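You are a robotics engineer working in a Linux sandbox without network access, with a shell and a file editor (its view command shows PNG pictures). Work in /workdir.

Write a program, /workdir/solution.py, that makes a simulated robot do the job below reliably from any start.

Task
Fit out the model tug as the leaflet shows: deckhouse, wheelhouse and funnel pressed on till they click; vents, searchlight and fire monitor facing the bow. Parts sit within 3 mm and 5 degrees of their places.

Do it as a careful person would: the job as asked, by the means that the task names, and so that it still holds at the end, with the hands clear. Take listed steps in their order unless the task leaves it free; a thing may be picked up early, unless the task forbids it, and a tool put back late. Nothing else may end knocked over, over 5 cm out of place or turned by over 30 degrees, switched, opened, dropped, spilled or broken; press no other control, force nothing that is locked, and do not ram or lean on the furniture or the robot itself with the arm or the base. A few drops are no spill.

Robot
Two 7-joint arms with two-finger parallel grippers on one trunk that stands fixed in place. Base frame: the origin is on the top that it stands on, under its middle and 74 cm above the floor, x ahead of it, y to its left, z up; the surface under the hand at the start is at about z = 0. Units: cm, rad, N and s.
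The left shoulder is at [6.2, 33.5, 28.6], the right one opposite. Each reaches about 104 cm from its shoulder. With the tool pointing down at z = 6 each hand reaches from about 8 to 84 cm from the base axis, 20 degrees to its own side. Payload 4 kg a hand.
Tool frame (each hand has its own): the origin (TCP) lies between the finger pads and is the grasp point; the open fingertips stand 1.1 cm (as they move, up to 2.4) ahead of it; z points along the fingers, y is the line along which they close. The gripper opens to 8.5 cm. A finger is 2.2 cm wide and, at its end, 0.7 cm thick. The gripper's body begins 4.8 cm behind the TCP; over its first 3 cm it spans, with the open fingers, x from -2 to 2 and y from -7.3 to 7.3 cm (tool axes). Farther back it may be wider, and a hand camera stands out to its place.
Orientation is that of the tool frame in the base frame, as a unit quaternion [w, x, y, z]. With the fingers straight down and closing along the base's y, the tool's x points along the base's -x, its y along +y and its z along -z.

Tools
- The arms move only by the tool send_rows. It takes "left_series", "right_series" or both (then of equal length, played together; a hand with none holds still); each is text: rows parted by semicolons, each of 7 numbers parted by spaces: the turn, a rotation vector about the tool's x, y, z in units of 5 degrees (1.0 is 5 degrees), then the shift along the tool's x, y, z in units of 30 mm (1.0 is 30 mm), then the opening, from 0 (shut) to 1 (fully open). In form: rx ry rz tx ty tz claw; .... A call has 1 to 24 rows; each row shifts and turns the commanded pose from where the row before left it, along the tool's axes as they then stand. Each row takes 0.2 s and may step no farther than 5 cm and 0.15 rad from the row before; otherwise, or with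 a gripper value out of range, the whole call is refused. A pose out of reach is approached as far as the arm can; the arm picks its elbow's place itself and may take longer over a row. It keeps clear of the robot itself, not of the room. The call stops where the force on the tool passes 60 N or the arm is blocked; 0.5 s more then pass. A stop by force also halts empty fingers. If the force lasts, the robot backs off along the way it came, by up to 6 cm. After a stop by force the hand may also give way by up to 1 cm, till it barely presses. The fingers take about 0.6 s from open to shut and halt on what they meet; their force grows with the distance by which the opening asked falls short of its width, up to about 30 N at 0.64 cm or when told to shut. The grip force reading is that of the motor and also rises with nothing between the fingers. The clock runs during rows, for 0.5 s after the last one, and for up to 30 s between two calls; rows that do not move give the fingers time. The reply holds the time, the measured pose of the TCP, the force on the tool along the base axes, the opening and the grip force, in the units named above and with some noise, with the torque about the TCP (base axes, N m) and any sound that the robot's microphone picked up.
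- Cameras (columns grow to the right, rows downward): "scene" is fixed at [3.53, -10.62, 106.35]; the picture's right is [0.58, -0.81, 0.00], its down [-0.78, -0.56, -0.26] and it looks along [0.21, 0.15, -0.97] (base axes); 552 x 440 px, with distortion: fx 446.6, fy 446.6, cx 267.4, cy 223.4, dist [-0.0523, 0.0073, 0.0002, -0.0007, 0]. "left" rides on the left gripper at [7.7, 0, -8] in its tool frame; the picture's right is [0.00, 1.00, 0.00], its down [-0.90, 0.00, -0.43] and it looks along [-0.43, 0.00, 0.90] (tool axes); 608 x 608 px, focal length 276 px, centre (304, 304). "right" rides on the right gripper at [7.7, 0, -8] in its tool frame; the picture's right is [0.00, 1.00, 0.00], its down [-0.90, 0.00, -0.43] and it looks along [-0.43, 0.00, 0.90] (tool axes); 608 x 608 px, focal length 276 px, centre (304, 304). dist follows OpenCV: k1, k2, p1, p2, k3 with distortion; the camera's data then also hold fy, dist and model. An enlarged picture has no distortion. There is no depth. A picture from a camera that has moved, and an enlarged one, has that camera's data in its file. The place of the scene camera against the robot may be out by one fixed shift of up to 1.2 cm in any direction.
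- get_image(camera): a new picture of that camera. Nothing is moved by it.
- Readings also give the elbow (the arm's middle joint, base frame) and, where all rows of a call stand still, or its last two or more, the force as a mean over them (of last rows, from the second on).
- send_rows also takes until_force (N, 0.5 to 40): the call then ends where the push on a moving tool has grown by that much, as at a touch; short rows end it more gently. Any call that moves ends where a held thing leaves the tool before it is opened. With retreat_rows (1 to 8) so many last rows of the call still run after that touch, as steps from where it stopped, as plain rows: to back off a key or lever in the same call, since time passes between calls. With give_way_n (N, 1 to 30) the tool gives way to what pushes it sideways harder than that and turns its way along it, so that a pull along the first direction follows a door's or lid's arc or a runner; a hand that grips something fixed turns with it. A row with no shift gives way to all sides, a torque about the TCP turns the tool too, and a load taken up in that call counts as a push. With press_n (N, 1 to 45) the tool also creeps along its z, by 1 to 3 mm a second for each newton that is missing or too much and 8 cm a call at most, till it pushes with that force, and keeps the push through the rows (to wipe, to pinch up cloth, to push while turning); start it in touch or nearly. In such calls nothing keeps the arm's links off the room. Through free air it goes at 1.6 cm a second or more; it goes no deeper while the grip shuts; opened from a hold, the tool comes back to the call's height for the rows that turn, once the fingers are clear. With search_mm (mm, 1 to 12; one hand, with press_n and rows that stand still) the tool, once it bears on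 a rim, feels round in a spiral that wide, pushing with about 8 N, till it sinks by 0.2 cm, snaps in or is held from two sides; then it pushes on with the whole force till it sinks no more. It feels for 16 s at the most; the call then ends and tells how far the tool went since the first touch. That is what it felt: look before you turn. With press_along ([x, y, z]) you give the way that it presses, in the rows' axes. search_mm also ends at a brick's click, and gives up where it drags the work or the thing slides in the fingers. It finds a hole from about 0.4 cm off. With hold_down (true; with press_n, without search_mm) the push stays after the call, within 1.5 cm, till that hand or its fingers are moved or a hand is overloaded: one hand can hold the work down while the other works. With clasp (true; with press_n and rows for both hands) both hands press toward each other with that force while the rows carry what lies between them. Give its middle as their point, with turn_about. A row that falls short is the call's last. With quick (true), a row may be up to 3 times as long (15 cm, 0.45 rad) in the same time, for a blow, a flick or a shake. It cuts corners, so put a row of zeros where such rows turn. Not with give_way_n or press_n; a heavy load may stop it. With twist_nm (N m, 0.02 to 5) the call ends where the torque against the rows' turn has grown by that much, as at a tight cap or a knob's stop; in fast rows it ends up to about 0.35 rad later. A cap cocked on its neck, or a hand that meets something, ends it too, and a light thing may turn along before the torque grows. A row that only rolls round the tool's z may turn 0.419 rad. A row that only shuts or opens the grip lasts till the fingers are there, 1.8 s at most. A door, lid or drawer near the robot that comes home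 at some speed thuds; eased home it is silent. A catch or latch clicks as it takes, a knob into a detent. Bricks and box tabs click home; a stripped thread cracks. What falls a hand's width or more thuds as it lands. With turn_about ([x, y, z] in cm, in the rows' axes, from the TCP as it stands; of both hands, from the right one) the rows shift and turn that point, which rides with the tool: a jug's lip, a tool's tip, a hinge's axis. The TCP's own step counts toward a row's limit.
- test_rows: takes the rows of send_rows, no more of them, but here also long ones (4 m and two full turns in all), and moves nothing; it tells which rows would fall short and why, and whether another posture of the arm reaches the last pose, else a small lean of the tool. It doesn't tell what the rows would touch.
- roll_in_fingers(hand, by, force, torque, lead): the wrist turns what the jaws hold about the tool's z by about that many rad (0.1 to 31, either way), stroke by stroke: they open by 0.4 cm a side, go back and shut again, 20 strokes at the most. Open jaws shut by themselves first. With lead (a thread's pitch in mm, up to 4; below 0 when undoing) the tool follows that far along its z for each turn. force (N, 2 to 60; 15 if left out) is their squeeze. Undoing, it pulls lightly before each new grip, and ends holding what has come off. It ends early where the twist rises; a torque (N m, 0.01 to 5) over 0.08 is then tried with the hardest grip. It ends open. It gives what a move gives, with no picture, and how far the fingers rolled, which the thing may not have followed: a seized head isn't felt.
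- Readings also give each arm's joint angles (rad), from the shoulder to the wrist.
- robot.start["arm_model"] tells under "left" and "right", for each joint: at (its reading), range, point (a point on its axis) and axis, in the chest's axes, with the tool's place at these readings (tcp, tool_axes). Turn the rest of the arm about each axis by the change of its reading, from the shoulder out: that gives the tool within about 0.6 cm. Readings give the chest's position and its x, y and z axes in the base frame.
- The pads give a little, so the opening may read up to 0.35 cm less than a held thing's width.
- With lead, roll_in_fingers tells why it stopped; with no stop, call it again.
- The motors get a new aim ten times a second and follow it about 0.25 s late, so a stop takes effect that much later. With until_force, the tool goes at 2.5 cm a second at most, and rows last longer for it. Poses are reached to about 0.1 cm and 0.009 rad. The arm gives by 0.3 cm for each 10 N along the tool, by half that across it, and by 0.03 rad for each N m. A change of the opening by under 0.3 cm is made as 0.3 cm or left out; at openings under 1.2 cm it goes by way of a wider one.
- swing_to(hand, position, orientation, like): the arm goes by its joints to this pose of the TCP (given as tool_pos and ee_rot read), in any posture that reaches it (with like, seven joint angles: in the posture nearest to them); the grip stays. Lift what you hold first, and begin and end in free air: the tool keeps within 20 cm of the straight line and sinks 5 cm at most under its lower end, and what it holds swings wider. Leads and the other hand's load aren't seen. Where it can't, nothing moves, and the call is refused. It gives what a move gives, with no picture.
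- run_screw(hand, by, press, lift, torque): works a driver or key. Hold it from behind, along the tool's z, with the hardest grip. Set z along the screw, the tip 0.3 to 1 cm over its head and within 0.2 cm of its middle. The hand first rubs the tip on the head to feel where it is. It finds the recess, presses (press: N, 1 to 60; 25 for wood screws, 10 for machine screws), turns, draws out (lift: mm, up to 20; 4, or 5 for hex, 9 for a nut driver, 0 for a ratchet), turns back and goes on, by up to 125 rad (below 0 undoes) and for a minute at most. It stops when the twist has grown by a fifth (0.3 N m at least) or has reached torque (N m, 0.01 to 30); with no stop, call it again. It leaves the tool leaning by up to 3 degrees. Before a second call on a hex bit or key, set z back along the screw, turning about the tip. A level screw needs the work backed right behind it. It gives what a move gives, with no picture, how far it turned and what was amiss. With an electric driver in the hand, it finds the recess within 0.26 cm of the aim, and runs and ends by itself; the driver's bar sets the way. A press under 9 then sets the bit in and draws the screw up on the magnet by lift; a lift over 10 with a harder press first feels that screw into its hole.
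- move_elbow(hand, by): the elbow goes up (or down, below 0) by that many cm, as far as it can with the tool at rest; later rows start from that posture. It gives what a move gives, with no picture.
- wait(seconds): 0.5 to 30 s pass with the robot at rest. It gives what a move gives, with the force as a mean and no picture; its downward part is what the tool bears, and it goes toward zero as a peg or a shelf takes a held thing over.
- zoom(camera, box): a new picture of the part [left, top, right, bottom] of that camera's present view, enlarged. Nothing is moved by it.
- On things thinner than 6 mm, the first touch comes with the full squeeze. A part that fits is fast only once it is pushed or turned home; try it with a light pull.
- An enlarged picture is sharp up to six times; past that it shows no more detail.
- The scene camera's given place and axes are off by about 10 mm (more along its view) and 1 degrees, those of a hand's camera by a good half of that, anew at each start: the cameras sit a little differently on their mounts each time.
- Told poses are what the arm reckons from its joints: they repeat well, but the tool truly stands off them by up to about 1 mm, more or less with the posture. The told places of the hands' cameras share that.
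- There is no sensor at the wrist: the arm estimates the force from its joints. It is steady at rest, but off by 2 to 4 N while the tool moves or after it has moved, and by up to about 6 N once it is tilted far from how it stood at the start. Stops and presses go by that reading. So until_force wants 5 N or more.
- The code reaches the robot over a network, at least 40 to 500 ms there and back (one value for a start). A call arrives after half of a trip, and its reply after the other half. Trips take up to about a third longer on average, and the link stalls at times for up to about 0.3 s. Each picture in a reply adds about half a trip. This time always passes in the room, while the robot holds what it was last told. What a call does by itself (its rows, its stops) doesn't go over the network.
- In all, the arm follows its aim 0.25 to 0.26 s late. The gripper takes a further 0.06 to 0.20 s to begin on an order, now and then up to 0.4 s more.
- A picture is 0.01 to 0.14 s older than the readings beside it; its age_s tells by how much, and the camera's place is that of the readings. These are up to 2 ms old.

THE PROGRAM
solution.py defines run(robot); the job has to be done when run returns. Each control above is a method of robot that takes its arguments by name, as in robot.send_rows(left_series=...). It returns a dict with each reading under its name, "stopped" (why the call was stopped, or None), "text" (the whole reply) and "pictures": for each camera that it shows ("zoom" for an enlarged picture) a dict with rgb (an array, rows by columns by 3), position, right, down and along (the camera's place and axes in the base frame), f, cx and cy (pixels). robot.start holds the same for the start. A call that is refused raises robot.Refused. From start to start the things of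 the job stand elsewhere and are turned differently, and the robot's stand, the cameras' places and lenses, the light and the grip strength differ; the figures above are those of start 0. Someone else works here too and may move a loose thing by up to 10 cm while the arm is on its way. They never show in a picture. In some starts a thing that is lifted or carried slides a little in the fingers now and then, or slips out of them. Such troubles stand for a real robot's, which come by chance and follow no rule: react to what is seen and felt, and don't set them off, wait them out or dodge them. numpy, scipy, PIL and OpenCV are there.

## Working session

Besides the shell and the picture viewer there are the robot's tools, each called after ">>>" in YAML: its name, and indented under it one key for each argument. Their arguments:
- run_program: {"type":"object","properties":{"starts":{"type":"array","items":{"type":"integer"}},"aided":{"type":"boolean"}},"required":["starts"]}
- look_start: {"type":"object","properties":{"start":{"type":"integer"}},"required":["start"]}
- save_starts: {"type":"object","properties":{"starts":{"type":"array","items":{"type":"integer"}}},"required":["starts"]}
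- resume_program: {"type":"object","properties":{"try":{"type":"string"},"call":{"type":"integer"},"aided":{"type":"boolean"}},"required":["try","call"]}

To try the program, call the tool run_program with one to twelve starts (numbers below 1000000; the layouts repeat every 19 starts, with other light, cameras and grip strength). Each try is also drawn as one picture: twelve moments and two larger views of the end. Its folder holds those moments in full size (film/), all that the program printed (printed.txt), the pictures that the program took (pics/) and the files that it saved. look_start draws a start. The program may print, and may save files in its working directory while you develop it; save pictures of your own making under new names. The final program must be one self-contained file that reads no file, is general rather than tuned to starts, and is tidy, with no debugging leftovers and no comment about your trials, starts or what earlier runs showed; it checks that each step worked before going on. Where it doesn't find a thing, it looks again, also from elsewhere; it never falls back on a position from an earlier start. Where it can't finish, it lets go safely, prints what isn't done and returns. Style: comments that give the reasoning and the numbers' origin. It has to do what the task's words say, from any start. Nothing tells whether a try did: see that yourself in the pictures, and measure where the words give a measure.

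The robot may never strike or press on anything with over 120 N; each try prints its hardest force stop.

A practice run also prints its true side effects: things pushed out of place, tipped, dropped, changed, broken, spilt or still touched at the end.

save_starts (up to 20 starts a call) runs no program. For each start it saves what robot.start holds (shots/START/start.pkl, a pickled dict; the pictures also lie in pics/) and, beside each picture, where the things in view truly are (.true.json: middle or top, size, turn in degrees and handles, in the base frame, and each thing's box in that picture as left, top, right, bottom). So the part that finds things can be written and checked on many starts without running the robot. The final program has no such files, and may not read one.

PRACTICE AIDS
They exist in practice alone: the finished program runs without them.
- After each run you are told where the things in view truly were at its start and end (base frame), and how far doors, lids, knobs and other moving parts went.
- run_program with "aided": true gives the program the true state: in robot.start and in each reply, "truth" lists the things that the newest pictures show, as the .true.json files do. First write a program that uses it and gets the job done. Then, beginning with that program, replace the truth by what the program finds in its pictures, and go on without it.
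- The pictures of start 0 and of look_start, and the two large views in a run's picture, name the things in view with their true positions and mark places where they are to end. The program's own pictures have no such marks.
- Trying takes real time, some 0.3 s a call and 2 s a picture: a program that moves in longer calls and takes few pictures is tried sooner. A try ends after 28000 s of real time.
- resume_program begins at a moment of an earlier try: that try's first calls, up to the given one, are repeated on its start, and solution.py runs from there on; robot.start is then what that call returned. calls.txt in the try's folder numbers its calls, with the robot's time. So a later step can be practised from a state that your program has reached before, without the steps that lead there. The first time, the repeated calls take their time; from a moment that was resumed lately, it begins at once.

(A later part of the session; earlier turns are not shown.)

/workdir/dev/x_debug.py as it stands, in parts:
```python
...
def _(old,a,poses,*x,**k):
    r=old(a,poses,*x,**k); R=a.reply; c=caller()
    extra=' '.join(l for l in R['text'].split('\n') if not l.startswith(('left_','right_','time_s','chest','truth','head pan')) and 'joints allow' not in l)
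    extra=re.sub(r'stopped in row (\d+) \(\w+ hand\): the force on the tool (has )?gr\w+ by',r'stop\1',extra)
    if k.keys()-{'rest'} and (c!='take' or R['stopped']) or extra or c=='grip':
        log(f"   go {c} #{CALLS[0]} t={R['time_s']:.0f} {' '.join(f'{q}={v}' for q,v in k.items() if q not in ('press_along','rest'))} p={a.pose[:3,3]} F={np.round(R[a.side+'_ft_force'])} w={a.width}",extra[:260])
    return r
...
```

```bash
cd /workdir/dev; sed -n '279,480p' /tmp/l.txt | grep -v "others\|WIDE" | cut -c1-185; grep -c WIDE /tmp/l.txt
```

```text
PLAN aside fire monitor right 4s at 1789s #981 final=False w=1.10 y=[-0.97 -0.23 0.] tip=[0 0.01 0.55] lean 8->8 spare 1.5 take=[22.71 -19.61 2.99] leave=[44.24 -25.15 3.87]
PLAN fire monitor right 4s at 1789s #981 final=False w=1.10 y=[-0.97 -0.23 0.] tip=[0 0.01 0.55] lean 8->8 spare 1.5 take=[22.71 -19.61 2.99] leave=[44.24 -25.15 3.87]
 take fire monitor v[161] 4:81/86/100 c=[21.71 -20.21 0.45] t93 y-86 TRUE d=[-0.1 0 0] t93 y-87
 go grip #992 t=1144 p=[22.67 -19.64 3.01] F=[-1. 1. -2.] w=1.03 
 grip v162 64 68 [0.05 -0.01 0.01] [0 0 0.] w=1.03 t93 y-86 TRUE d=[-0.1 0 0] t91 y-87
 go follow #997 t=1151 p=[41.6 -23.48 14.76] F=[1. 1. 0.] w=0.0 heard: thud row 9 : the held thing left the tool
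!! Setback: the fire monitor slipped out of the fingers.
 ** MOVED #998 red fire monitor [50.5, -7.2, 2.3] y82 t62 -> [50.2, -6.2, 1.5] y59 t15
 ** MOVED #999 red fire monitor [50.2, -6.2, 1.5] y59 t15 -> [49.3, -3.8, 0.4] y54 t93
 found fire monitor v[163, 164] -1:35/25/55 low 0.76 c=[39.3 -32.26 2.25] t14 y17 TRUE d=[10. 28.5 -1.8] t93 y54
 found fire monitor v[163, 164] -2:15/2/44 low -0.01 c=[53.97 -21.76 1.56] t35 y1 TRUE d=[-4.7 18. -1.2] t93 y54
 found fire monitor v[165, 166] -1:22/28/57 low 0.86 c=[39.24 -32.12 2.45] t30 y15 TRUE d=[10.1 28.3 -2.] t93 y54
 found fire monitor v[165, 166] -1:8/2/28 low -0.01 c=[54.61 -21.62 1.32] t20 y3 TRUE d=[-5.3 17.8 -0.9] t93 y54
 found fire monitor v[167, 168] -0:43/32/67 low 0.86 c=[39.4 -32.62 2.11] t1 y-40 TRUE d=[9.9 28.8 -1.7] t93 y54
 found fire monitor v[167, 168] -0:38/40/66 low 0.67 c=[39.18 -32.35 2.21] t19 y-45 TRUE d=[10.1 28.6 -1.8] t93 y54
 found fire monitor v[169, 171] -0:48/15/78 low 0.64 c=[39.17 -32.87 1.79] t165 y-68 TRUE d=[10.1 29.1 -1.4] t93 y54
 found fire monitor v[170, 172] -1:39/19/73 low 1.36 c=[39.44 -32.4 2.85] t13 y-4 TRUE d=[9.9 28.6 -2.4] t93 y54
 found fire monitor v[170, 172] -0:61/2/26 low -0.20 c=[53.78 -21.06 0.81] t123 y20 TRUE d=[-4.5 17.3 -0.4] t93 y54
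 found fire monitor v[173, 174] -1:36/15/44 low 0.68 c=[34.41 -21.09 2.37] t40 y95 TRUE d=[14.9 17.3 -2.] t93 y54
 found fire monitor v[173, 174] -1:36/15/44 low 0.68 c=[34.41 -21.09 2.37] t40 y95 TRUE d=[14.9 17.3 -2.] t93 y54
 found fire monitor v[175, 176] 3:61/89/100 low 0.02 c=[49.44 -3.74 0.46] t90 y54 TRUE d=[-0.1 -0.1 -0.1] t93 y54
 found fire monitor v[177, 179] 4:74/88/100 low 0.07 c=[49.45 -3.73 0.51] t94 y54 TRUE d=[-0.1 -0.1 -0.1] t93 y54
PLAN aside fire monitor right 18s at 1995s #1119 final=False w=1.10 y=[0.88 -0.46 0.06] tip=[-0.17 -0.19 1.9] lean 20->20 spare 0.5 take=[48.42 -4.75 2.96] leave=[45.41 -23.75 3.84]
PLAN fire monitor right 18s at 1995s #1119 final=False w=1.10 y=[0.88 -0.46 0.06] tip=[-0.17 -0.19 1.9] lean 20->20 spare 0.5 take=[48.42 -4.75 2.96] leave=[45.41 -23.75 3.84]
 take fire monitor v[181] 4:76/92/100 c=[49.47 -3.76 0.44] t94 y54 TRUE d=[-0.2 0 0] t93 y54
 go grip #1131 t=1268 p=[48.6 -4.95 3.5] F=[0 0 0.] w=0.0 stops so far: 1, the hardest at 60 N row 3 : the force on the tool passed its limit at 60 N (the readings are from after the st
 go grip #1132 t=1269 p=[48.57 -4.99 3.47] F=[0 -1. -1.] w=1.61 stops so far: 1, the hardest at 60 N
 go let_go #1133 t=1270 p=[48.59 -5.57 5.14] F=[-1. 0 -2.] w=1.61 stops so far: 1, the hardest at 60 N
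!! Setback: the fingers did not get hold of the fire monitor.
 go follow #1135 t=1273 p=[48.43 -7.16 16.95] F=[-1. 1. -2.] w=8.52 stops so far: 1, the hardest at 60 N
 go follow #1136 t=1276 p=[48.6 -9.26 18.28] F=[-2. 2. -1.] w=8.52 stops so far: 1, the hardest at 60 N
 go follow #1138 t=1278 p=[48.48 -10.42 22.08] F=[0 0 -2.] w=8.52 stops so far: 1, the hardest at 60 N
 go follow #1146 t=1282 p=[44.48 -3.45 22.03] F=[0 -1. -1.] w=8.52 stops so far: 1, the hardest at 60 N
 go follow #1147 t=1284 p=[39.54 2.9 21.99] F=[0 0 0] w=8.52 stops so far: 1, the hardest at 60 N
 found fire monitor v[182, 184] 4:73/87/100 low 0.02 c=[50.04 -3.54 0.5] t99 y33 TRUE d=[-0.1 -0.1 0] t98 y33
PLAN aside fire monitor right 20s at 2053s #1154 final=False w=2.30 y=[0.31 -0.19 0.93] tip=[-0.97 0.39 1.43] lean 0->0 spare 1.5 take=[48.64 -4.32 2.66] leave=[45.53 -23.55 3.54]
PLAN fire monitor right 21s at 2053s #1154 final=False w=2.30 y=[0.31 -0.19 0.93] tip=[-0.97 0.39 1.43] lean 0->0 spare 1.5 take=[48.64 -4.32 2.66] leave=[45.53 -23.55 3.54]
 go follow #1156 t=1301 p=[41.95 1.3 17.69] F=[-1. 1. -1.] w=5.33 stops so far: 1, the hardest at 60 N
 go follow #1157 t=1303 p=[45.05 -0.95 15.5] F=[1. 0 -1.] w=5.33 stops so far: 1, the hardest at 60 N
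 go follow #1158 t=1305 p=[47.95 -3.68 15.93] F=[0 2. -2.] w=5.33 stops so far: 1, the hardest at 60 N
 go follow #1160 t=1308 p=[48.65 -4.34 4.63] F=[-1. 0 -1.] w=5.33 stops so far: 1, the hardest at 60 N
 take fire monitor v[186] 5:83/90/100 c=[50.06 -3.56 0.48] t99 y33 TRUE d=[-0.2 0 0.] t98 y33
 go take #1162 t=1310 p=[48.63 -4.36 4.19] F=[-1. 0 0] w=3.84 stops so far: 1, the hardest at 60 N
 go take #1163 t=1311 until_force=8 p=[48.65 -4.32 2.9] F=[-1. 2. -1.] w=3.84 stops so far: 1, the hardest at 60 N
 go take #1164 t=1312 until_force=8 p=[48.7 -4.28 2.71] F=[-1. 0 0] w=3.84 stops so far: 1, the hardest at 60 N
 go trim #1165 t=1313 p=[48.65 -4.37 2.68] F=[0 0 2.] w=3.84 stops so far: 1, the hardest at 60 N
 go trim #1166 t=1314 p=[48.7 -4.34 2.68] F=[-2. 0 -1.] w=3.84 stops so far: 1, the hardest at 60 N
 ** MOVED #1167 tug leaflet [60.0, -0.4, 13.3] y-86 t0 -> [60.7, -0.5, 13.3] y-85 t0
 go grip #1167 t=1316 p=[48.7 -4.34 2.68] F=[-1. 1. 0.] w=1.8 stops so far: 1, the hardest at 60 N
 go grip #1168 t=1318 p=[48.7 -4.34 2.68] F=[-1. 1. 0] w=3.79 stops so far: 1, the hardest at 60 N
 go let_go #1169 t=1319 p=[48.7 -4.34 4.67] F=[0 -1. -1.] w=3.79 stops so far: 1, the hardest at 60 N
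!! Setback: the fingers did not get hold of the fire monitor.
 go follow #1171 t=1322 p=[48.64 -5.77 15.54] F=[2. 2. 0] w=8.52 stops so far: 1, the hardest at 60 N
 go follow #1172 t=1324 p=[48.68 -7.81 15.59] F=[0 1. -1.] w=8.52 stops so far: 1, the hardest at 60 N
 go follow #1173 t=1326 p=[48.45 -9.7 20.58] F=[-1. 0 -2.] w=8.52 stops so far: 1, the hardest at 60 N
 go follow #1175 t=1329 p=[48.5 -10.18 22.] F=[-1. 1. -1.] w=8.52 stops so far: 1, the hardest at 60 N
 go follow #1183 t=1333 p=[44.55 -3.2 22.01] F=[0 0 -1.] w=8.52 stops so far: 1, the hardest at 60 N
 go follow #1185 t=1335 p=[39.52 3.06 22.] F=[-2. -1. -1.] w=8.52 stops so far: 1, the hardest at 60 N
 found fire monitor v[187, 189] 3:74/90/74 low 0.07 c=[50.6 -3.54 0.51] t92 y9 TRUE d=[-0.1 -0.1 -0.1] t93 y10
PLAN aside fire monitor right 6s at 2104s #1193 final=False w=2.10 y=[0 0 1.] tip=[-0.82 0.34 1.05] lean 2->2 spare 1.5 take=[49.2 -3.92 2.75] leave=[45.3 -23.39 3.63]
PLAN fire monitor right 7s at 2104s #1193 final=False w=2.10 y=[0 0 1.] tip=[-0.82 0.34 1.05] lean 2->2 spare 1.5 take=[49.2 -3.92 2.75] leave=[45.3 -23.39 3.63]
 go follow #1195 t=1344 p=[42.26 1.47 17.19] F=[-2. 1. 2.] w=5.11 stops so far: 1, the hardest at 60 N
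 go follow #1196 t=1347 p=[45.85 -1.1 15.82] F=[-1. 2. -1.] w=5.11 stops so far: 1, the hardest at 60 N
 go follow #1197 t=1349 p=[49.2 -3.83 14.6] F=[0 -1. 1.] w=5.11 stops so far: 1, the hardest at 60 N
 go follow #1199 t=1351 p=[49.25 -3.87 4.46] F=[0 0 -1.] w=5.11 stops so far: 1, the hardest at 60 N
 take fire monitor v[191] 4:87/91/76 c=[50.63 -3.53 0.44] t92 y10 TRUE d=[-0.1 -0.1 0] t93 y10
 go take #1202 t=1354 p=[49.18 -3.89 3.98] F=[-1. 2. 0] w=3.6 stops so far: 1, the hardest at 60 N
 go take #1203 t=1355 until_force=8 p=[49.25 -3.89 2.99] F=[1. 1. 1.] w=3.6 stops so far: 1, the hardest at 60 N
 go take #1204 t=1356 until_force=8 p=[49.22 -3.98 2.79] F=[0 0 -1.] w=3.6 stops so far: 1, the hardest at 60 N
 go trim #1205 t=1357 p=[49.33 -3.89 2.74] F=[2. 1. 0] w=3.6 stops so far: 1, the hardest at 60 N
 go trim #1206 t=1358 p=[49.25 -3.91 2.74] F=[0 -1. -1.] w=3.6 stops so far: 1, the hardest at 60 N
 go grip #1207 t=1360 p=[49.22 -3.93 2.73] F=[0 -1. 0] w=1.99 stops so far: 1, the hardest at 60 N
 go go_to #1208 t=1361 p=[49.18 -3.97 6.31] F=[-2. -1. 0.] w=1.99 stops so far: 1, the hardest at 60 N
 grip v192 70 56 [-0.01 0.09 0.] [0 0 0] w=1.99 t92 y10 TRUE d=[-0.1 -0.1 0] t93 y7
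 go follow #1211 t=1364 p=[49.07 -9.19 10.01] F=[2. 1. -1.] w=1.99 stops so far: 1, the hardest at 60 N
 go follow #1212 t=1366 p=[47.95 -15.84 7.35] F=[0 2. -1.] w=1.99 stops so far: 1, the hardest at 60 N
 go follow #1213 t=1369 p=[45.87 -21.91 6.25] F=[0 0 0] w=1.92 stops so far: 1, the hardest at 60 N
 go follow #1215 t=1371 p=[45.31 -23.29 5.64] F=[-1. 0 0] w=1.92 stops so far: 1, the hardest at 60 N
 grip v193 36 38 38 37 39 39 42 40 37 [-0.04 0.08 0] [0 0 0.] w=1.92 t91 y-161 TRUE d=[-0.1 0.2 0] t94 y-176
 go lay #1217 t=1377 until_force=5 p=[45.25 -23.26 3.65] F=[1. 2. 0] w=1.92 stops so far: 1, the hardest at 60 N row 13 touch
 go grip #1218 t=1378 p=[45.25 -23.26 3.64] F=[2. 3. -1.] w=3.67 stops so far: 1, the hardest at 60 N
 go let_go #1219 t=1379 p=[45.21 -23.23 5.4] F=[0 1. 0.] w=3.67 stops so far: 1, the hardest at 60 N
 go follow #1221 t=1382 p=[44.15 -20.23 16.57] F=[0 0 -1.] w=8.47 stops so far: 1, the hardest at 60 N
 go follow #1222 t=1383 p=[42.25 -16.14 21.96] F=[0 0 -2.] w=8.47 stops so far: 1, the hardest at 60 N
 go follow #1223 t=1384 p=[42.11 -16.25 22.] F=[0 0 -2.] w=8.47 stops so far: 1, the hardest at 60 N
 go follow #1230 t=1387 p=[44.79 -23.83 21.95] F=[0 0 1.] w=8.47 stops so far: 1, the hardest at 60 N
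 go follow #1231 t=1388 p=[45.83 -31.75 22.03] F=[1. 1. 0] w=8.47 stops so far: 1, the hardest at 60 N
 found fire monitor v[194, 196] 5:80/91/100 low 0.93 c=[43.8 -23.87 1.37] t93 y-176 TRUE d=[0 0 -0.1] t93 y-176
PLAN fire monitor right 2s at 2170s #1239 final=False w=1.15 y=[0.97 -0.23 0.] tip=[-0.07 -0.43 0.38] lean 48->45 spare 1.5 take=[44.4 -24.76 3.56] leave=[45.03 -21.93 3.48]
 go follow #1241 t=1394 p=[45.5 -29.91 17.65] F=[0 -1. 2.] w=4.13 stops so far: 1, the hardest at 60 N
 go follow #1243 t=1398 p=[44.9 -27.41 17.09] F=[0 0 -2.] w=4.13 stops so far: 1, the hardest at 60 N
 go follow #1245 t=1401 p=[44.52 -26.3 4.91] F=[0 -1. -2.] w=4.13 stops so far: 1, the hardest at 60 N
 take fire monitor v[198] 5:85/87/100 c=[43.73 -23.87 1.35] t93 y-176 TRUE d=[0.1 0 0] t93 y-176
 go take #1248 t=1404 p=[44.4 -25.93 4.57] F=[0 2. -4.] w=2.64 stops so far: 1, the hardest at 60 N
 go take #1249 t=1405 until_force=8 p=[44.38 -24.91 3.72] F=[-2. 1. -1.] w=2.64 stops so far: 1, the hardest at 60 N
 go take #1250 t=1406 until_force=8 p=[44.28 -24.81 3.58] F=[-1. 0 -1.] w=2.64 stops so far: 1, the hardest at 60 N
 go trim #1251 t=1407 p=[44.42 -24.78 3.58] F=[-2. 2. -2.] w=2.64 stops so far: 1, the hardest at 60 N
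 go trim #1252 t=1408 p=[44.28 -24.76 3.5] F=[-2. 0 0] w=2.64 stops so far: 1, the hardest at 60 N
 go trim #1253 t=1410 p=[44.36 -24.75 3.59] F=[-2. -1. -2.] w=2.64 stops so far: 1, the hardest at 60 N
 trim 3 calls, left [0.02 0.01 0.03] 0.0023
 go grip #1254 t=1411 p=[44.35 -24.71 3.64] F=[-2. 1. 0.] w=1.15 stops so far: 1, the hardest at 60 N
 go go_to #1255 t=1413 p=[44.33 -24.76 7.12] F=[-3. 0 -1.] w=1.15 stops so far: 1, the hardest at 60 N
 grip v199 60 68 38 67 63 64 53 65 42 [0.11 -0.01 -0.12] [0 0 0] w=1.15 t93 y-176 TRUE d=[0 0 0] t94 y-170
 go follow #1258 t=1415 p=[44.52 -24.23 6.78] F=[0 0 -2.] w=1.13 stops so far: 1, the hardest at 60 N
 go follow #1259 t=1417 p=[44.65 -23.46 6.79] F=[0 0 0.] w=1.13 stops so far: 1, the hardest at 60 N
 go follow #1261 t=1420 p=[44.84 -22.77 6.38] F=[1. -1. -1.] w=1.13 stops so far: 1, the hardest at 60 N
 go follow #1263 t=1423 p=[44.98 -21.97 6.05] F=[0 0 0.] w=1.13 stops so far: 1, the hardest at 60 N
 go follow #1265 t=1425 p=[45. -21.89 5.25] F=[0 4. 2.] w=1.13 stops so far: 1, the hardest at 60 N
 grip v200 70 79 [0.05 0.02 0.05] [0 0 0] w=1.13 t0 y180 TRUE d=[0.1 0 0] t7 y177
 go lay #1267 t=1429 until_force=5 p=[45.07 -21.75 3.37] F=[1. 2. 2.] w=1.13 stops so far: 1, the hardest at 60 N row 12 touch
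 ** MOVED #1268 red fire monitor [44.0, -24.0, 2.8] y178 t6 -> [42.9, -24.5, 1.3] y140 t93
 go grip #1268 t=1430 p=[45.07 -21.75 3.37] F=[1. 2. 1.] w=2.81 stops so far: 1, the hardest at 60 N
 go let_go #1269 t=1431 p=[45.39 -20.28 4.87] F=[-1. 2. 0] w=2.81 stops so far: 1, the hardest at 60 N
 go follow #1271 t=1434 p=[44.42 -18.92 17.61] F=[0 0 2.] w=8.52 stops so far: 1, the hardest at 60 N
 go follow #1272 t=1436 p=[42.94 -17.09 18.21] F=[-2. 0 -1.] w=8.52 stops so far: 1, the hardest at 60 N
 go follow #1274 t=1439 p=[42.04 -16.25 22.06] F=[1. 0 1.] w=8.52 stops so far: 1, the hardest at 60 N
 go follow #1282 t=1444 p=[44.75 -23.77 21.96] F=[0 0 0] w=8.52 stops so far: 1, the hardest at 60 N
 go follow #1283 t=1445 p=[45.89 -31.79 22.05] F=[0 1. -2.] w=8.52 stops so far: 1, the hardest at 60 N
 found fire monitor v[201, 203] 5:83/90/100 low 0.89 c=[42.96 -24.43 1.32] t93 y141 TRUE d=[-0.1 -0.1 0] t93 y140
PLAN aside fire monitor right 3s at 2250s #1290 final=False w=1.09 y=[-0.98 0.2 0] tip=[0.08 0.37 0.01] lean 0->0 spare 1.5 take=[44.19 -23.81 3.53] leave=[44.81 -22.88 3.51]
PLAN fire monitor right 3s at 2250s #1290 final=False w=1.09 y=[-0.98 0.2 0] tip=[0.08 0.37 0.01] lean 0->0 spare 1.5 take=[44.19 -23.81 3.53] leave=[44.81 -22.88 3.51]
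 go follow #1292 t=1450 p=[45.32 -28.34 16.45] F=[-1. -1. 0.] w=4.08 stops so far: 1, the hardest at 60 N
 go follow #1293 t=1452 p=[44.19 -23.78 14.15] F=[-1. 0 1.] w=4.08 stops so far: 1, the hardest at 60 N
 go follow #1294 t=1453 p=[44.19 -23.79 5.42] F=[2. 1. -1.] w=4.08 stops so far: 1, the hardest at 60 N
 take fire monitor v[205] 5:88/93/100 c=[42.91 -24.47 1.33] t93 y140 TRUE d=[0 0 0] t93 y140
 go take #1296 t=1455 p=[44.12 -23.84 4.97] F=[-1. 0 0.] w=2.59 stops so far: 1, the hardest at 60 N
 go take #1297 t=1456 until_force=8 p=[44.18 -23.83 3.84] F=[0 0 1.] w=2.59 stops so far: 1, the hardest at 60 N
 go take #1298 t=1457 until_force=8 p=[44.11 -23.89 3.51] F=[-1. 0 0.] w=2.59 stops so far: 1, the hardest at 60 N
 go grip #1299 t=1458 p=[44.12 -23.89 3.53] F=[0 0 1.] w=1.13 stops so far: 1, the hardest at 60 N
 go go_to #1300 t=1460 p=[44.14 -23.88 7.04] F=[1. 1. -2.] w=1.13 stops so far: 1, the hardest at 60 N
 grip v206 85 88 [-0.02 0 0] [0 0 0] w=1.13 t93 y140 TRUE d=[0.1 -0.1 0.] t93 y141
 go follow #1303 t=1462 p=[44.81 -22.92 5.5] F=[-1. 1. 1.] w=1.13 stops so far: 1, the hardest at 60 N
 grip v207 85 89 [0 0 0.] [0 0 0] w=1.13 t93 y168 TRUE d=[0 0 0.] t93 y168
 go lay #1306 t=1467 until_force=5 p=[44.82 -22.9 3.54] F=[-1. 0 1.] w=1.13 stops so far: 1, the hardest at 60 N row 13 touch
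 go grip #1307 t=1469 p=[44.81 -22.9 3.53] F=[-1. 0 0.] w=2.71 stops so far: 1, the hardest at 60 N
 go let_go #1308 t=1470 p=[44.78 -22.9 5.43] F=[0 1. -2.] w=2.71 stops so far: 1, the hardest at 60 N
 go follow #1310 t=1473 p=[43.87 -19.93 16.56] F=[-2. 0 -2.] w=8.52 stops so far: 1, the hardest at 60 N
 go follow #1311 t=1475 p=[42.18 -16.25 21.95] F=[1. 0 0.] w=8.52 stops so far: 1, the hardest at 60 N
 go follow #1312 t=1476 p=[42.18 -16.25 21.92] F=[1. 0 0.] w=8.52 stops so far: 1, the hardest at 60 N
 go follow #1319 t=1479 p=[44.73 -23.79 21.98] F=[1. 1. 0] w=8.52 stops so far: 1, the hardest at 60 N
 go follow #1320 t=1480 p=[45.86 -31.75 22.06] F=[0 -1. 1.] w=8.52 stops so far: 1, the hardest at 60 N
 found fire monitor v[208, 210] 5:82/90/100 low 0.92 c=[44.06 -23.93 1.35] t93 y168 TRUE d=[0 -0.1 -0.1] t93 y168
PLAN fire monitor right 2s at 2301s #1327 final=False w=1.15 y=[0.98 -0.21 0.] tip=[-0.07 -0.44 0.39] lean 48->45 spare 1.5 take=[44.39 -24.96 3.55] leave=[45. -21.91 3.48]
 go follow #1329 t=1486 p=[45.4 -29.96 17.74] F=[0 1. 0] w=4.15 stops so far: 1, the hardest at 60 N
 go follow #1330 t=1488 p=[44.48 -27.6 17.25] F=[0 0 0.] w=4.15 stops so far: 1, the hardest at 60 N
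 go follow #1332 t=1491 p=[44.17 -26.44 4.82] F=[0 0 -2.] w=4.15 stops so far: 1, the hardest at 60 N
 take fire monitor v[212] 5:87/89/100 c=[44.04 -23.81 1.34] t93 y168 TRUE d=[0.1 -0.2 0] t93 y168
 go take #1335 t=1494 p=[44.13 -25.89 4.58] F=[2. 0 0] w=2.64 stops so far: 1, the hardest at 60 N
 go take #1336 t=1495 until_force=8 p=[44.34 -25.02 3.75] F=[-2. 1. 0.] w=2.64 stops so far: 1, the hardest at 60 N
 go take #1337 t=1496 until_force=8 p=[44.39 -24.88 3.61] F=[-2. -1. -1.] w=2.64 stops so far: 1, the hardest at 60 N
 go trim #1338 t=1497 p=[44.34 -24.8 3.49] F=[0 0 -2.] w=2.64 stops so far: 1, the hardest at 60 N
 go trim #1339 t=1498 p=[44.37 -24.91 3.61] F=[0 1. -1.] w=2.64 stops so far: 1, the hardest at 60 N
 go trim #1340 t=1499 p=[44.43 -24.81 3.51] F=[-2. 1. 0.] w=2.64 stops so far: 1, the hardest at 60 N
 go trim #1341 t=1500 p=[44.36 -24.83 3.54] F=[-1. 2. -1.] w=2.64 stops so far: 1, the hardest at 60 N
 trim 4 calls, left [-0.02 0.01 -0.01] 0.0040
 go grip #1342 t=1502 p=[44.39 -24.78 3.64] F=[-1. 0 1.] w=1.13 stops so far: 1, the hardest at 60 N
 go go_to #1343 t=1504 p=[44.39 -24.88 7.03] F=[0 0 0] w=1.13 stops so far: 1, the hardest at 60 N
!! The fire monitor has slid in the fingers.
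 grip v213 58 71 71 45 70 68 68 59 70 [0.04 -0.04 -0.03] [3.3 2.4 -3.5] w=1.13 t90 y168 TRUE d=[-0.1 -0.2 0.1] t94 y172
 go follow #1346 t=1506 p=[44.54 -24.28 6.82] F=[-2. 1. 1.] w=1.13 stops so far: 1, the hardest at 60 N
 go follow #1348 t=1509 p=[44.78 -23.6 6.95] F=[1. -1. -1.] w=1.13 stops so far: 1, the hardest at 60 N
 go follow #1350 t=1512 p=[44.9 -22.91 6.58] F=[0 1. 0] w=1.13 stops so far: 1, the hardest at 60 N
 go follow #1352 t=1515 p=[45.13 -22.16 6.03] F=[-1. 2. 1.] w=1.13 stops so far: 1, the hardest at 60 N
 go follow #1354 t=1517 p=[45.12 -21.88 5.52] F=[-2. 2. 1.] w=1.13 stops so far: 1, the hardest at 60 N
 grip v214 76 78 [0.01 0.01 0.] [0 0 0.] w=1.13 t0 y180 TRUE d=[0 0 0.3] t7 y176
 go lay #1357 t=1522 until_force=5 p=[45.19 -21.93 3.41] F=[0 1. 2.] w=1.13 stops so far: 1, the hardest at 60 N row 13 touch
 ** MOVED #1358 red fire monitor [44.0, -24.0, 2.9] y176 t6 -> [43.5, -26.2, 1.3] y-158 t93
 go grip #1358 t=1524 p=[45.19 -21.93 3.4] F=[0 1. 2.] w=2.81 stops so far: 1, the hardest at 60 N
 go let_go #1359 t=1525 p=[45.57 -20.61 4.91] F=[-1. 0 0] w=2.81 stops so far: 1, the hardest at 60 N
 go follow #1361 t=1527 p=[44.53 -19.12 17.59] F=[0 2. 0.] w=8.52 stops so far: 1, the hardest at 60 N
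 go follow #1362 t=1530 p=[42.94 -17.11 18.23] F=[-1. 2. 0] w=8.52 stops so far: 1, the hardest at 60 N
 go follow #1364 t=1532 p=[42.1 -16.17 21.93] F=[-1. 0 0.] w=8.52 stops so far: 1, the hardest at 60 N
 go follow #1372 t=1536 p=[44.79 -23.87 22.] F=[0 -1. 1.] w=8.52 stops so far: 1, the hardest at 60 N
 go follow #1374 t=1539 p=[45.83 -31.85 22.04] F=[2. 1. -1.] w=8.52 stops so far: 1, the hardest at 60 N
 found fire monitor v[215, 217] 1:47/80/100 low 0.64 c=[43.8 -25.72 2.24] t58 y156 TRUE d=[-0.3 -0.5 -0.9] t93 y-158
PLAN fire monitor right 2s at 2389s #1382 final=True w=1.10 y=[0 1. 0.] tip=[0.75 0 0.34] lean 50->8 spare 0.5 take=[44.26 -26.53 3.69] leave=[23.23 0.79 14.73]
 go follow #1384 t=1544 p=[45.72 -30.74 17.44] F=[0 1. 0.] w=4.15 stops so far: 1, the hardest at 60 N
 go follow #1386 t=1548 p=[45.71 -29.39 17.78] F=[-2. 0 0] w=4.15 stops so far: 1, the hardest at 60 N
 go follow #1387 t=1550 p=[45.52 -28.72 5.72] F=[-1. -1. 0] w=4.15 stops so far: 1, the hardest at 60 N
 take fire monitor v[219] -2:19/51/100 c=[43.63 -25.41 2.5] t58 y155 TRUE d=[-0.1 -0.8 -1.2] t93 y-158
!! Setback: the fire monitor does not lie as it did.
 go follow #1390 t=1552 p=[45.57 -30.32 17.97] F=[-2. 1. -2.] w=8.47 stops so far: 1, the hardest at 60 N
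 go follow #1391 t=1555 p=[45.38 -32.42 18.35] F=[-1. -1. -1.] w=8.47 stops so far: 1, the hardest at 60 N
 go follow #1392 t=1556 p=[45.43 -33.48 21.97] F=[1. 1. -2.] w=8.47 stops so far: 1, the hardest at 60 N
 go follow #1399 t=1559 p=[44.64 -25.46 22.03] F=[-1. -1. 0.] w=8.47 stops so far: 1, the hardest at 60 N
 go follow #1400 t=1560 p=[42.41 -17.79 22.03] F=[-1. 0 -1.] w=8.47 stops so far: 1, the hardest at 60 N
 found fire monitor v[220, 222] 5:80/88/100 low 0.94 c=[43.52 -26.19 1.37] t93 y-158 TRUE d=[0 0 -0.1] t93 y-158
PLAN fire monitor right 2s at 2418s #1407 final=False w=1.15 y=[-0.98 0.2 0] tip=[-0.06 -0.44 0.38] lean 48->45 spare 1.5 take=[44.37 -26.84 3.55] leave=[44.98 -21.89 3.47]
 go follow #1409 t=1566 p=[43.59 -21.21 17.69] F=[0 0 -1.] w=4.2 stops so far: 1, the hardest at 60 N
 go follow #1411 t=1569 p=[44.63 -25.86 17.05] F=[0 0 0.] w=4.2 stops so far: 1, the hardest at 60 N
 go follow #1413 t=1573 p=[44.91 -28.25 4.86] F=[0 -1. -1.] w=4.2 stops so far: 1, the hardest at 60 N
20
```

```bash
cd /workdir/dev; sed -i "s/extra=re.sub(r'stopped in row/extra=re.sub(r'stops so far: \\\\d+, the hardest at \\\\d+ N','',extra).strip(); extra=re.sub(r'stopped in row/" x_debug.py; grep -n "stops so far" x_debug.py | cut -c1-120; cat src/20_models.py | sed -n '1,175p'; cat src/25_robot.py
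```

```text
43:    extra=re.sub(r'stops so far: \d+, the hardest at \d+ N','',extra).strip(); extra=re.sub(r'stopped in row (\d+) \(
# ---------------------------------------------------------------- the kit and what stands round it
# The measures were taken from enlarged pictures. Each part's frame has its origin in the middle of
# its underside, and x to the bow once the part is fitted.

# How red and how yellow a colour is for its lightness, how far off that may be, and the range of
# its lightness as a share of the picture's.
COLOURS = {"white": (0.03, 0.05, 0.2, 0.4, 9), "grey": (0.06, 0.11, 0.17, 0.4, 9), "black": (0, 0.05, 0.35, 0.01, 0.5),
           "brown": (0.5, 0.5, 0.28, 0.1, 1.3), "orange": (0.7, 0.65, 0.35, 0.1, 9), "red": (1.05, 0.62, 0.58, 0.05, 9),
           "yellow": (0.35, 0.76, 0.28, 0.1, 9), "brass": (0.35, 0.72, 0.3, 0.05, 9), "green": (-0.5, 0.16, 0.33, 0.05, 9),
           "blue": (-0.18, -0.52, 0.42, 0.05, 9), "rope": (0.16, 0.3, 0.2, 0.2, 9), "deck": (-0.3, 0.05, 0.16, 0.1, 9),
           "wood": (0.17, 0.32, 0.15, 0.3, 9)}
COLOUR_NAMES = list(COLOURS)
DECK = 6.2  # the deck's height over the table
BOARD = 0.9  # the thickness of the boards


def peg(x, y, z, radius, height, colour="brass"):
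    """All pegs end in the same cone."""
    return colour, turned([(radius, 0), (radius, height - 0.24), (radius - 0.11, height)], (x, y, z))


def deckhouse():
    side = [("brown", box((-2.39, -1.51), (2.2, 2.33), (-0.06, 1.98))),
            ("orange", turned([(0.43, 2.2), (0.43, 2.4)], (-0.6, 0, 1.27), Y))]
    for x in (-4.79, -3.39, 0.6, 2, 3.39, 4.79):
        side += [("brass", turned([(0.31, 2.2), (0.31, 2.33)], (x, 0, 1.38), Y, 12)),
                 ("black", turned([(0.2, 2.2), (0.2, 2.35)], (x, 0, 1.4), Y, 12))]
    return [("white", box(5.9, 2.32, (0, 2.4))), ("grey", box(5.89, 2.3, (2.3, 2.4))),
            peg(-4.88, 1.39, 2.4, 0.24, 0.81), peg(-4.88, -1.39, 2.4, 0.25, 0.8), peg(-1.99, 0, 2.4, 0.39, 0.8),
            peg(0.9, 0, 2.4, 0.29, 0.8), peg(2.89, 0, 2.4, 0.34, 0.81), peg(4.88, 0, 2.4, 0.24, 0.81)] + both_sides(side)


def windlass():
    profile = [(0.51, 0.6), (0.27, 0.8), (0.51, 1.01), (0.38, 1.09), (0.17, 1.19), (0.39, 1.5)]
    side = [("black", turned(pair, (0, 0, 1.49), Y, 12)) for pair in zip(profile, profile[1:])]
    return [("green", box(0.98, 1.48, (0, 0.97))), ("green", box(0.5, 0.4, (0.9, 2.02), 0.24)),
            ("black", rod((0, -0.6, 1.5), (0, 0.6, 1.5), 0.19, 12))] + both_sides(side)


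def winch():
    side = [("blue", turned([(0.9, 1.2), (0.9, 1.36)], (0, 0, 1.91), Y)),
            ("blue", box(0.5, (1.44, 1.7), (0.7, 2.07), 0.1))]
    return [("blue", box(1.29, 1.79, (0, 0.99))), ("rope", rod((0, -1.25, 1.9), (0, 1.25, 1.9), 0.7)),
            ("blue", turned([(0.3, -1.75), (0.3, 1.75)], (0, 0, 1.9), Y, 12))] + both_sides(side)


def winch_body():
    """No finger gets in between the drum's ends."""
    return winch()[:1] + [("blue", rod((0, -1.75, 1.9), (0, 1.75, 1.9), 0.9))]


def lifeboat():
    # Frames from the middle to one end: y, half beam, and the heights of keel, gunwale and cover.
    frames = [(0, 1.01, 0.61, 1.67, 1.82), (1, 0.89, 0.68, 1.67, 1.87), (1.68, 0.61, 0.88, 1.66, 1.9),
              (2.29, 0.2, 1.07, 1.67, 1.9), (2.5, 0.04, 1.23, 1.66, 2.04)]
    frames += [(-y, *rest) for y, *rest in frames[1:]]
    arc = np.linspace(0, np.pi, 9)
    planking = [(b * np.cos(a), y, g - (g - k) * np.sin(a)) for y, b, k, g, _ in frames for a in arc]
    cover = [(b * np.cos(a), y, g + (c - g) * np.sin(a)) for y, b, _, g, c in frames for a in arc]
    return [("brown", box(0.68, 1.38, (0, 0.95))), ("orange", np.array(planking)), ("white", np.array(cover))]


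def flagstaff():
    return [("white", turned([(0.54, 0), (0.54, 1.3), (0.16, 1.5)])),
            ("white", turned([(0.15, 1.3), (0.12, 5.2)], sides=12)),
            ("white", turned([(0.21, 5.28), (0.11, 5.48)], sides=12)),
            ("blue", box((-1.9, -0.05), 0.03, (3.78, 5.1))), ("white", box((-1.35, -0.65), 0.06, (4.21, 4.7)))]


def vent():
    cowl = [(0.05, -0.6), (0.35, -0.48), (0.57, -0.2), (0.67, 0.27), (0.75, 0.7)]
    mouth = {"at": (0, 0, 2.44), "axis": X}
    return [("white", rod((0, 0, 0), (0, 0, 0.21), 0.58)), ("white", rod((0, 0, 0.05), (0, 0, 2.45), 0.5)),
            ("white", turned(cowl, **mouth)), ("red", turned([(0.69, 0.6), (0.72, 0.71)], **mouth))]


def funnel():
    bands = [("yellow", 0, 0.08, 1.37), ("yellow", 0.05, 2.64, 1.3), ("blue", 2.64, 3.45, 1.3),
             ("black", 3.45, 4.45, 1.3), ("black", 4.4, 4.55, 1.36)]
    return [(colour, rod(low * Z, high * Z, radius)) for colour, low, high, radius in bands]


def wheelhouse():
    side = [("white", box((-1.62, -0.75), (1.8, 1.94), (0.11, 2.14))),
            ("black", box((-0.44, 0.45), (1.8, 1.92), (1.22, 2.1))), ("black", box((0.66, 1.55), (1.8, 1.92), (1.22, 2.1))),
            ("black", box((1.8, 1.92), (0.69, 1.62), (1.22, 2.09)))]
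    return [("brown", box(1.9, 1.9, (0, 2.39), 0.1)), ("black", box((1.8, 1.92), 0.46, (1.2, 2.05))),
            peg(-0.89, 0, 2.4, 0.35, 0.61), peg(0.91, 0, 2.4, 0.25, 0.6)] + both_sides(side)


def roof():
    return [("white", box(2.21, 2.21, (0, 1), 0.23)),
            ("red", box((0.3, 1.22), (2.1, 2.23), (0.2, 0.78))), ("green", box((0.23, 1.21), (-2.22, -2.1), (0.11, 0.78))),
            peg(0.31, 1.19, 1.0, 0.25, 0.81), peg(0.3, -1.21, 1.0, 0.25, 0.81)]


def monitor():
    barrel = {"at": (0, 0, 1.62), "axis": (1, 0, 0.46), "sides": 16}
    return [("red", turned([(0.55, 0), (0.55, 1.02), (0.22, 1.38)])), ("red", rod((0, 0, 1.2), (0, 0, 1.7), 0.28, 12)),
            ("red", turned([(0.35, -0.43), (0.36, 0.39), (0.16, 0.83)], **barrel)),
            ("red", turned([(0.23, 0.45), (0.18, 1.52)], **barrel)),
            ("brass", turned([(0.23, 1.5), (0.15, 1.81)], **barrel))]


def searchlight():
    drum = {"at": (0, 0, 1.8), "axis": X}
    return [("brass", turned([(0.55, 0), (0.55, 1), (0.19, 1.11)])), ("brass", rod((0, 0, 1), (0, 0, 1.4), 0.25, 12)),
            ("brass", turned([(0.3, -0.65), (0.6, -0.4), (0.6, 0.6)], **drum)),
            ("brass", turned([(0.65, 0.52), (0.65, 0.65)], **drum)),
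            ("white", turned([(0.55, 0.6), (0.55, 0.655), (0.3, 0.71), (0.05, 0.73)], **drum))]


def mast():
    side = [("white", turned([(0.18, 7.3), (0.17, 7.7)], (0, 1.9, 0), sides=12)),
            ("black", rod((0, 1.79, 7.34), (0, 0.09, 9.14), 0.03, 10))]
    return [("yellow", turned([(0.64, 0), (0.64, 2), (0.31, 2.38)])),
            ("yellow", turned([(0.32, 2.2), (0.26, 6), (0.2, 9.58), (0.1, 10.02)], sides=16)),
            ("white", turned([(0.36, 5.61), (0.33, 6.18)], sides=16)),
            ("yellow", rod((0, -2.11, 7.22), (0, 2.11, 7.21), 0.12, 12))] + both_sides(side)


def hull():
    # The rail's outer top edge on the port side, from stern to bow.
    rail = np.array([(-15.02, 0.1, 6.88), (-14.97, 0.9, 6.87), (-14.72, 1.65, 6.93), (-14.3, 2.34, 6.88), (-13.6, 2.91, 6.84),
                     (-12.6, 3.4, 6.83), (-11.2, 3.82, 6.82), (-9.6, 4.07, 6.81), (-7.8, 4.19, 6.79), (-4, 4.21, 6.78),
                     (0, 4.21, 6.88), (3, 4.21, 6.98), (5, 4.13, 7.04), (7, 3.88, 7.14), (8.8, 3.49, 7.26),
                     (10.5, 2.95, 7.38), (11.9, 2.35, 7.47), (13.1, 1.69, 7.56), (14.1, 0.97, 7.63), (14.96, 0.2, 7.69)])
    inward = unit(np.cross(np.gradient(rail, axis=0), Z))
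    inner, scupper = rail + 0.21 * inward, (rail + 0.08 * inward) * [1, 1, 0] + DECK * Z
    strips = np.stack([rail, inner, scupper, scupper - 0.1 * inward], 1)
    side = [(None, strips[i:i + 2].reshape(-1, 3)) for i in range(len(rail) - 1)]
    side += [peg(-11.3, 0.9, DECK, 0.24, 0.71), peg(-7.9, 1.1, DECK, 0.24, 0.7), peg(10.1, 0.7, DECK, 0.24, 0.72)]
    for x, y in ((-8.9, 3.53), (-8.4, 3.56), (7.51, 3.18), (8.01, 3.08)):
        side += [("black", turned([(r, low), (r, high)], (x, y, DECK), sides=12))
                 for r, low, high in ((0.15, 0, 0.6), (0.21, 0.6, 0.68))]
    deck = np.vstack([scupper, scupper * [1, -1, 1]])
    body = np.vstack([deck * [1.005, 1.02, 0.99], deck * [0.97, 1.02, 0.7], deck * [0.8, 0.5, 0.3]])
    solids = [("deck", np.vstack([deck, deck * [0.9, 0.9, 0.9]])), (None, body), (None, box(12.5, 5.0, (0, 1.6))),
              peg(-3.6, 0, DECK, 0.39, 0.85), peg(4.4, 0, DECK, 0.29, 0.86), peg(-13.9, 0, DECK, 0.24, 0.86)] + both_sides(side)
    lines = [rail, inner, rail - 0.11 * Z]
    return solids, lines + [line * [1, -1, 1] for line in lines]


def label():
    return [("white", box(3.5, (-10.75, -9.55), (0.8, BOARD)))]


def board(pegs):
    """It goes on below the table, so that nothing can be thought to lie under it."""
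    return ([("wood", box(9.97, 10.97, (0, BOARD - 0.02))), (None, box(9.9, 10.9, (-3, 0.8)))] + label()
            + [peg(x, y, BOARD, 0.25, 0.7, "wood") for x, y in pegs])


def leaflet():
    """It leans back on a stand. From over the table only its lowest row of pictures is seen."""
    def on_sheet(*points):
        return np.array([(across, -9.65 + 0.579 * up, 0.816 * up) for across, up in points])

    def sheet(top):
        corners = on_sheet((-21, 0.3), (21, 0.3), (21, top), (-21, top))
        return np.vstack([corners, corners + (0, 0.4, -0.25)])

    ruling = [on_sheet((x, 1.2), (x, 9.6)) for x in (-20, -12, -4, 4, 12, 20)] + [on_sheet((-20, 1.2), (20, 1.2))]
    stand = np.vstack([box(20.8, 9, (0, 0)), box(20.8, (3, 3), (15, 15))])
    return [("white", sheet(9.6)), (None, sheet(31.8)), (None, stand)], ruling


def basket():
    arc = (np.arange(21) + 0.5) * np.pi / 10
    rim = np.column_stack([np.sign(np.cos(arc)) * 19 + 3.5 * np.cos(arc), np.sign(np.sin(arc)) * 10.7 + 3.5 * np.sin(arc),
                           np.full(21, 8.6)])
    washing = rim * [0.85, 0.7, 1.55]
    wall = ("white", np.vstack([box(19, (13.7, 14.2), (8.6, 8.62)), box(19, (13, 13.5), (0, 0))]))
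    return both_sides([wall]) + [(None, np.vstack([rim, rim * [0.97, 0.95, 0], washing]))], [rim]
# ---------------------------------------------------------------- the robot's own shape

# The hand camera in the tool frame, as the robot's description gives it.
MOUNT = frame(Y, unit(np.array([-0.902, 0, -0.431])), unit(np.array([-0.431, 0, 0.902])), (7.7, 0, -8))
DOWN = frame(-X, Y, -Z)
FULLY_OPEN, PAD_HALF_WIDTH, PAD_LENGTH = 8.5, 1.1, 3.8
BACK_WALL, RIGHT_WALL = 67, -59  # x and y that the hands keep within: the room's walls lie just beyond
SHELF = (43.5, 66)  # x of the front and z of the underside of the shelf on the back wall


def fingertip(opening):
    """How far the fingertips stand ahead of the TCP: they swing on 5.7 cm links, from 2.4 to 1.1 cm."""
    return np.sqrt(5.7 ** 2 - (opening / 2 - 0.63) ** 2) - 3.3


@lru_cache(None)
def hand_body():
    """Palm, wrist and camera in the tool frame: from the description, and as the other hand's camera shows them."""
    solids = [np.vstack([box(1.5, 1.8, (-5, -4.8)), box(2.0, 4.4, (-11, -7.5))]), rod((0, 0, -9.8), (0, 0, -35), 4.3, 12),
              box((-6.0, -3.0), 2.1, (-12.5, -8.0)), box((3.5, 9.4), 4.8, (-17.5, -13.2)),
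              apply(MOUNT, box(1.6, 1.6, (-3.2, -0.2)))]
    return Shape([(None, points) for points in solids], spacing=0.5)


@lru_cache(None)
def gripper(opening, whole=True):
    """The hand, or its fingers alone."""
    y, z = opening / 2, fingertip(opening)
    swing = opening / FULLY_OPEN
    knuckle = box(1.45, (y, y + 3.2), (z - 5.9, z - 4.3))
    elbow = box(1.6, (4.0, 6.2 + 1.1 * swing), (-7.3 - 2.1 * swing, -6.0 - 2.1 * swing))
    finger = [box(PAD_HALF_WIDTH, (y, y + 0.7), (z - PAD_LENGTH, z)), box(0.8, (y + 0.6, y + 1.32), (z - 4.4, z - 0.6)),
              np.vstack([knuckle, box(1.4, (y, y + 1.4), (z - 4.3, z - 3.7))]), np.vstack([knuckle, elbow]),
              np.vstack([box(2.0, (y, y + 1.4), (z - 6, z - 5.5)), box(2.0, (0.6, 2.0), (-8.5, -7.5))])]
    body = hand_body().solids if whole else []
    return Shape(both_sides([(None, points) for points in finger]) + [(None, points) for points in body], spacing=0.5)


def post():
    """The scene camera's post between the arms, in the base frame."""
    solids = [rod((-2, 0, 0), (-2, 0, 7), 5.3, 12), box((-12, 6.4), 2.9, (6.5, 11.2)), rod((-2, 0, 10), (-8, 0, 60), 2.3, 12)]
    return Shape([(None, points) for points in solids], spacing=0.5)


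def feet():
    """The columns on which the arms stand, in the base frame."""
    return Shape(both_sides([(None, rod((6, 33, 0), (6, 33, 34), 5.5, 12))]), spacing=0.5)
```

```bash
cd /workdir/dev; sed -n '480,720p' /tmp/l.txt | grep "MOVED\|grip v\|PLAN\|go lay\|!!" | sed 's/ stops so far.*N//' | cut -c1-170
```

```text
!! The fire monitor has slid in the fingers.
 grip v225 60 64 61 64 62 59 63 19 30 [-0.56 0 0.26] [-3.9 -8.5 -4.5] w=1.13 t85 y-156 TRUE d=[-0.1 0.1 0.7] t101 y-156
 grip v226 70 75 [-0.01 0 0.01] [0 0 0.] w=1.13 t0 y180 TRUE d=[0.2 0.6 0.1] t17 y174
 go lay #1430 t=1594 until_force=5 p=[45.36 -21.37 3.48] F=[-1. 1. 3.] w=1.13 row 12 touch
 ** MOVED #1431 red fire monitor [44.2, -23.3, 2.5] y174 t17 -> [43.8, -25.0, 1.3] y148 t93
PLAN aside fire monitor right 4s at 2487s #1451 final=False w=1.10 y=[-0.97 0.24 0] tip=[0.09 0.36 0.32] lean 0->0 spare 1.5 take=[44.8 -24.46 3.53] leave=[44.77 -23.22 3
PLAN fire monitor right 5s at 2487s #1451 final=False w=1.10 y=[-0.97 0.24 0] tip=[0.09 0.36 0.32] lean 0->0 spare 1.5 take=[44.8 -24.46 3.53] leave=[44.77 -23.22 3.51]
!! The fire monitor has slid in the fingers.
 grip v232 68 81 78 82 80 76 74 81 78 [0.03 -0.02 -0.19] [2.3 4.7 -0.2] w=1.13 t97 y147 TRUE d=[-0.1 -0.1 -0.1] t95 y148
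 grip v233 77 79 [0 0 0.] [0 0 0] w=1.13 t92 y165 TRUE d=[0 -0.2 0] t91 y166
 go lay #1465 t=1628 until_force=5 p=[44.75 -22.99 3.45] F=[-2. 0 0] w=1.13 row 12 touch
PLAN fire monitor right 3s at 2537s #1486 final=False w=1.15 y=[0.98 -0.21 0.] tip=[-0.07 -0.44 0.38] lean 48->45 spare 1.5 take=[44.25 -25.09 3.55] leave=[45. -21.91 3.4
!! The fire monitor has slid in the fingers.
 grip v239 49 83 83 52 46 82 81 47 66 [-0.22 0.07 0.13] [-9.5 -16.5 7.2] w=1.15 t109 y166 TRUE d=[0 -0.6 0.] t108 y168
 grip v240 80 78 [0 -0.01 0.] [0 0 0] w=1.15 t0 y-180 TRUE d=[0.1 0.2 0.5] t2 y177
 go lay #1514 t=1682 until_force=5 p=[44.65 -21.66 3.05] F=[-2. 2. 1.] w=1.15 row 13 touch
 ** MOVED #1515 red fire monitor [44.1, -23.8, 3.2] y177 t2 -> [43.1, -26.2, 1.3] y-170 t93
PLAN fire monitor right 2s at 2627s #1537 final=False w=0.42 y=[0 -1. 0] tip=[1.87 0.01 1.29] lean 40->7 spare 1.5 take=[45.21 -25.58 5.08] leave=[45.6 -23.99 4.54]
!! Setback: the fire monitor does not lie as it did.
PLAN fire monitor right 3s at 2661s #1563 final=False w=1.09 y=[0.98 -0.2 0.] tip=[-0.06 -0.29 0.27] lean 40->53 spare 1.5 take=[43.74 -26.65 3.64] leave=[45.02 -21.83 3.
 grip v251 72 78 56 78 78 77 78 78 43 [0.18 0.03 -0.15] [0 0 0.] w=1.13 t93 y-170 TRUE d=[0.1 -0.1 0.1] t98 y-171
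 grip v252 75 82 [0 0 0.] [0 0 0.] w=1.13 t0 y180 TRUE d=[0 0 0.1] t5 y176
 go lay #1590 t=1761 until_force=5 p=[45.1 -21.9 3.23] F=[-1. 2. 3.] w=1.13 row 12 touch
 ** MOVED #1591 red fire monitor [44.1, -24.0, 3.1] y176 t5 -> [44.0, -25.7, 1.3] y-168 t93
PLAN fire monitor right 2s at 2741s #1612 final=False w=1.10 y=[0.97 -0.23 0.] tip=[-0.07 -0.29 0.28] lean 40->52 spare 1.5 take=[44.64 -26.15 3.66] leave=[45.09 -21.86 3
 grip v258 82 76 49 75 77 76 76 74 34 [0.15 -0.03 -0.13] [0 0 0.] w=1.13 t92 y-168 TRUE d=[0 0 0] t95 y-164
 grip v259 80 78 [0.03 0 0.04] [0 0 0] w=1.08 t0 y-180 TRUE d=[0 0 0.] t5 y178
 go lay #1636 t=1811 until_force=5 p=[45.03 -21.8 3.26] F=[-2. 2. 2.] w=1.08 row 12 touch
 ** MOVED #1637 red fire monitor [44.0, -24.0, 3.0] y178 t5 -> [43.3, -26.1, 1.3] y176 t93
PLAN fire monitor right 3s at 2843s #1673 final=False w=1.10 y=[0.97 -0.22 0.] tip=[-0.07 -0.29 0.28] lean 40->53 spare 1.5 take=[43.89 -26.63 3.65] leave=[45.07 -21.85 3
 grip v269 74 74 50 74 73 73 72 72 34 [0.19 -0.02 -0.16] [0 0 0.] w=1.13 t93 y176 TRUE d=[0.1 0 0.] t94 y-179
 grip v270 81 77 [0.01 0 0.01] [0 0 0.] w=1.13 t0 y-180 TRUE d=[0.1 0 0.] t5 y176
 go lay #1697 t=1872 until_force=5 p=[45.06 -21.85 3.24] F=[-1. 1. 3.] w=1.13 row 13 touch
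 ** MOVED #1698 red fire monitor [44.0, -24.1, 3.0] y179 t4 -> [43.7, -26.2, 1.3] y-164 t93
PLAN fire monitor right 4s at 2931s #1722 final=False w=0.50 y=[-0.18 -0.98 0] tip=[1.31 -0.02 1.59] lean 40->50 spare 1.5 take=[44.62 -27.84 4.56] leave=[44.36 -21.47 4.
!! Setback: the fingers did not get hold of the fire monitor.
!! Stopped: too many tries.
!! Not done: the fire monitor is not in its place; the searchlight is not in its place; the mast is not in its place.
```

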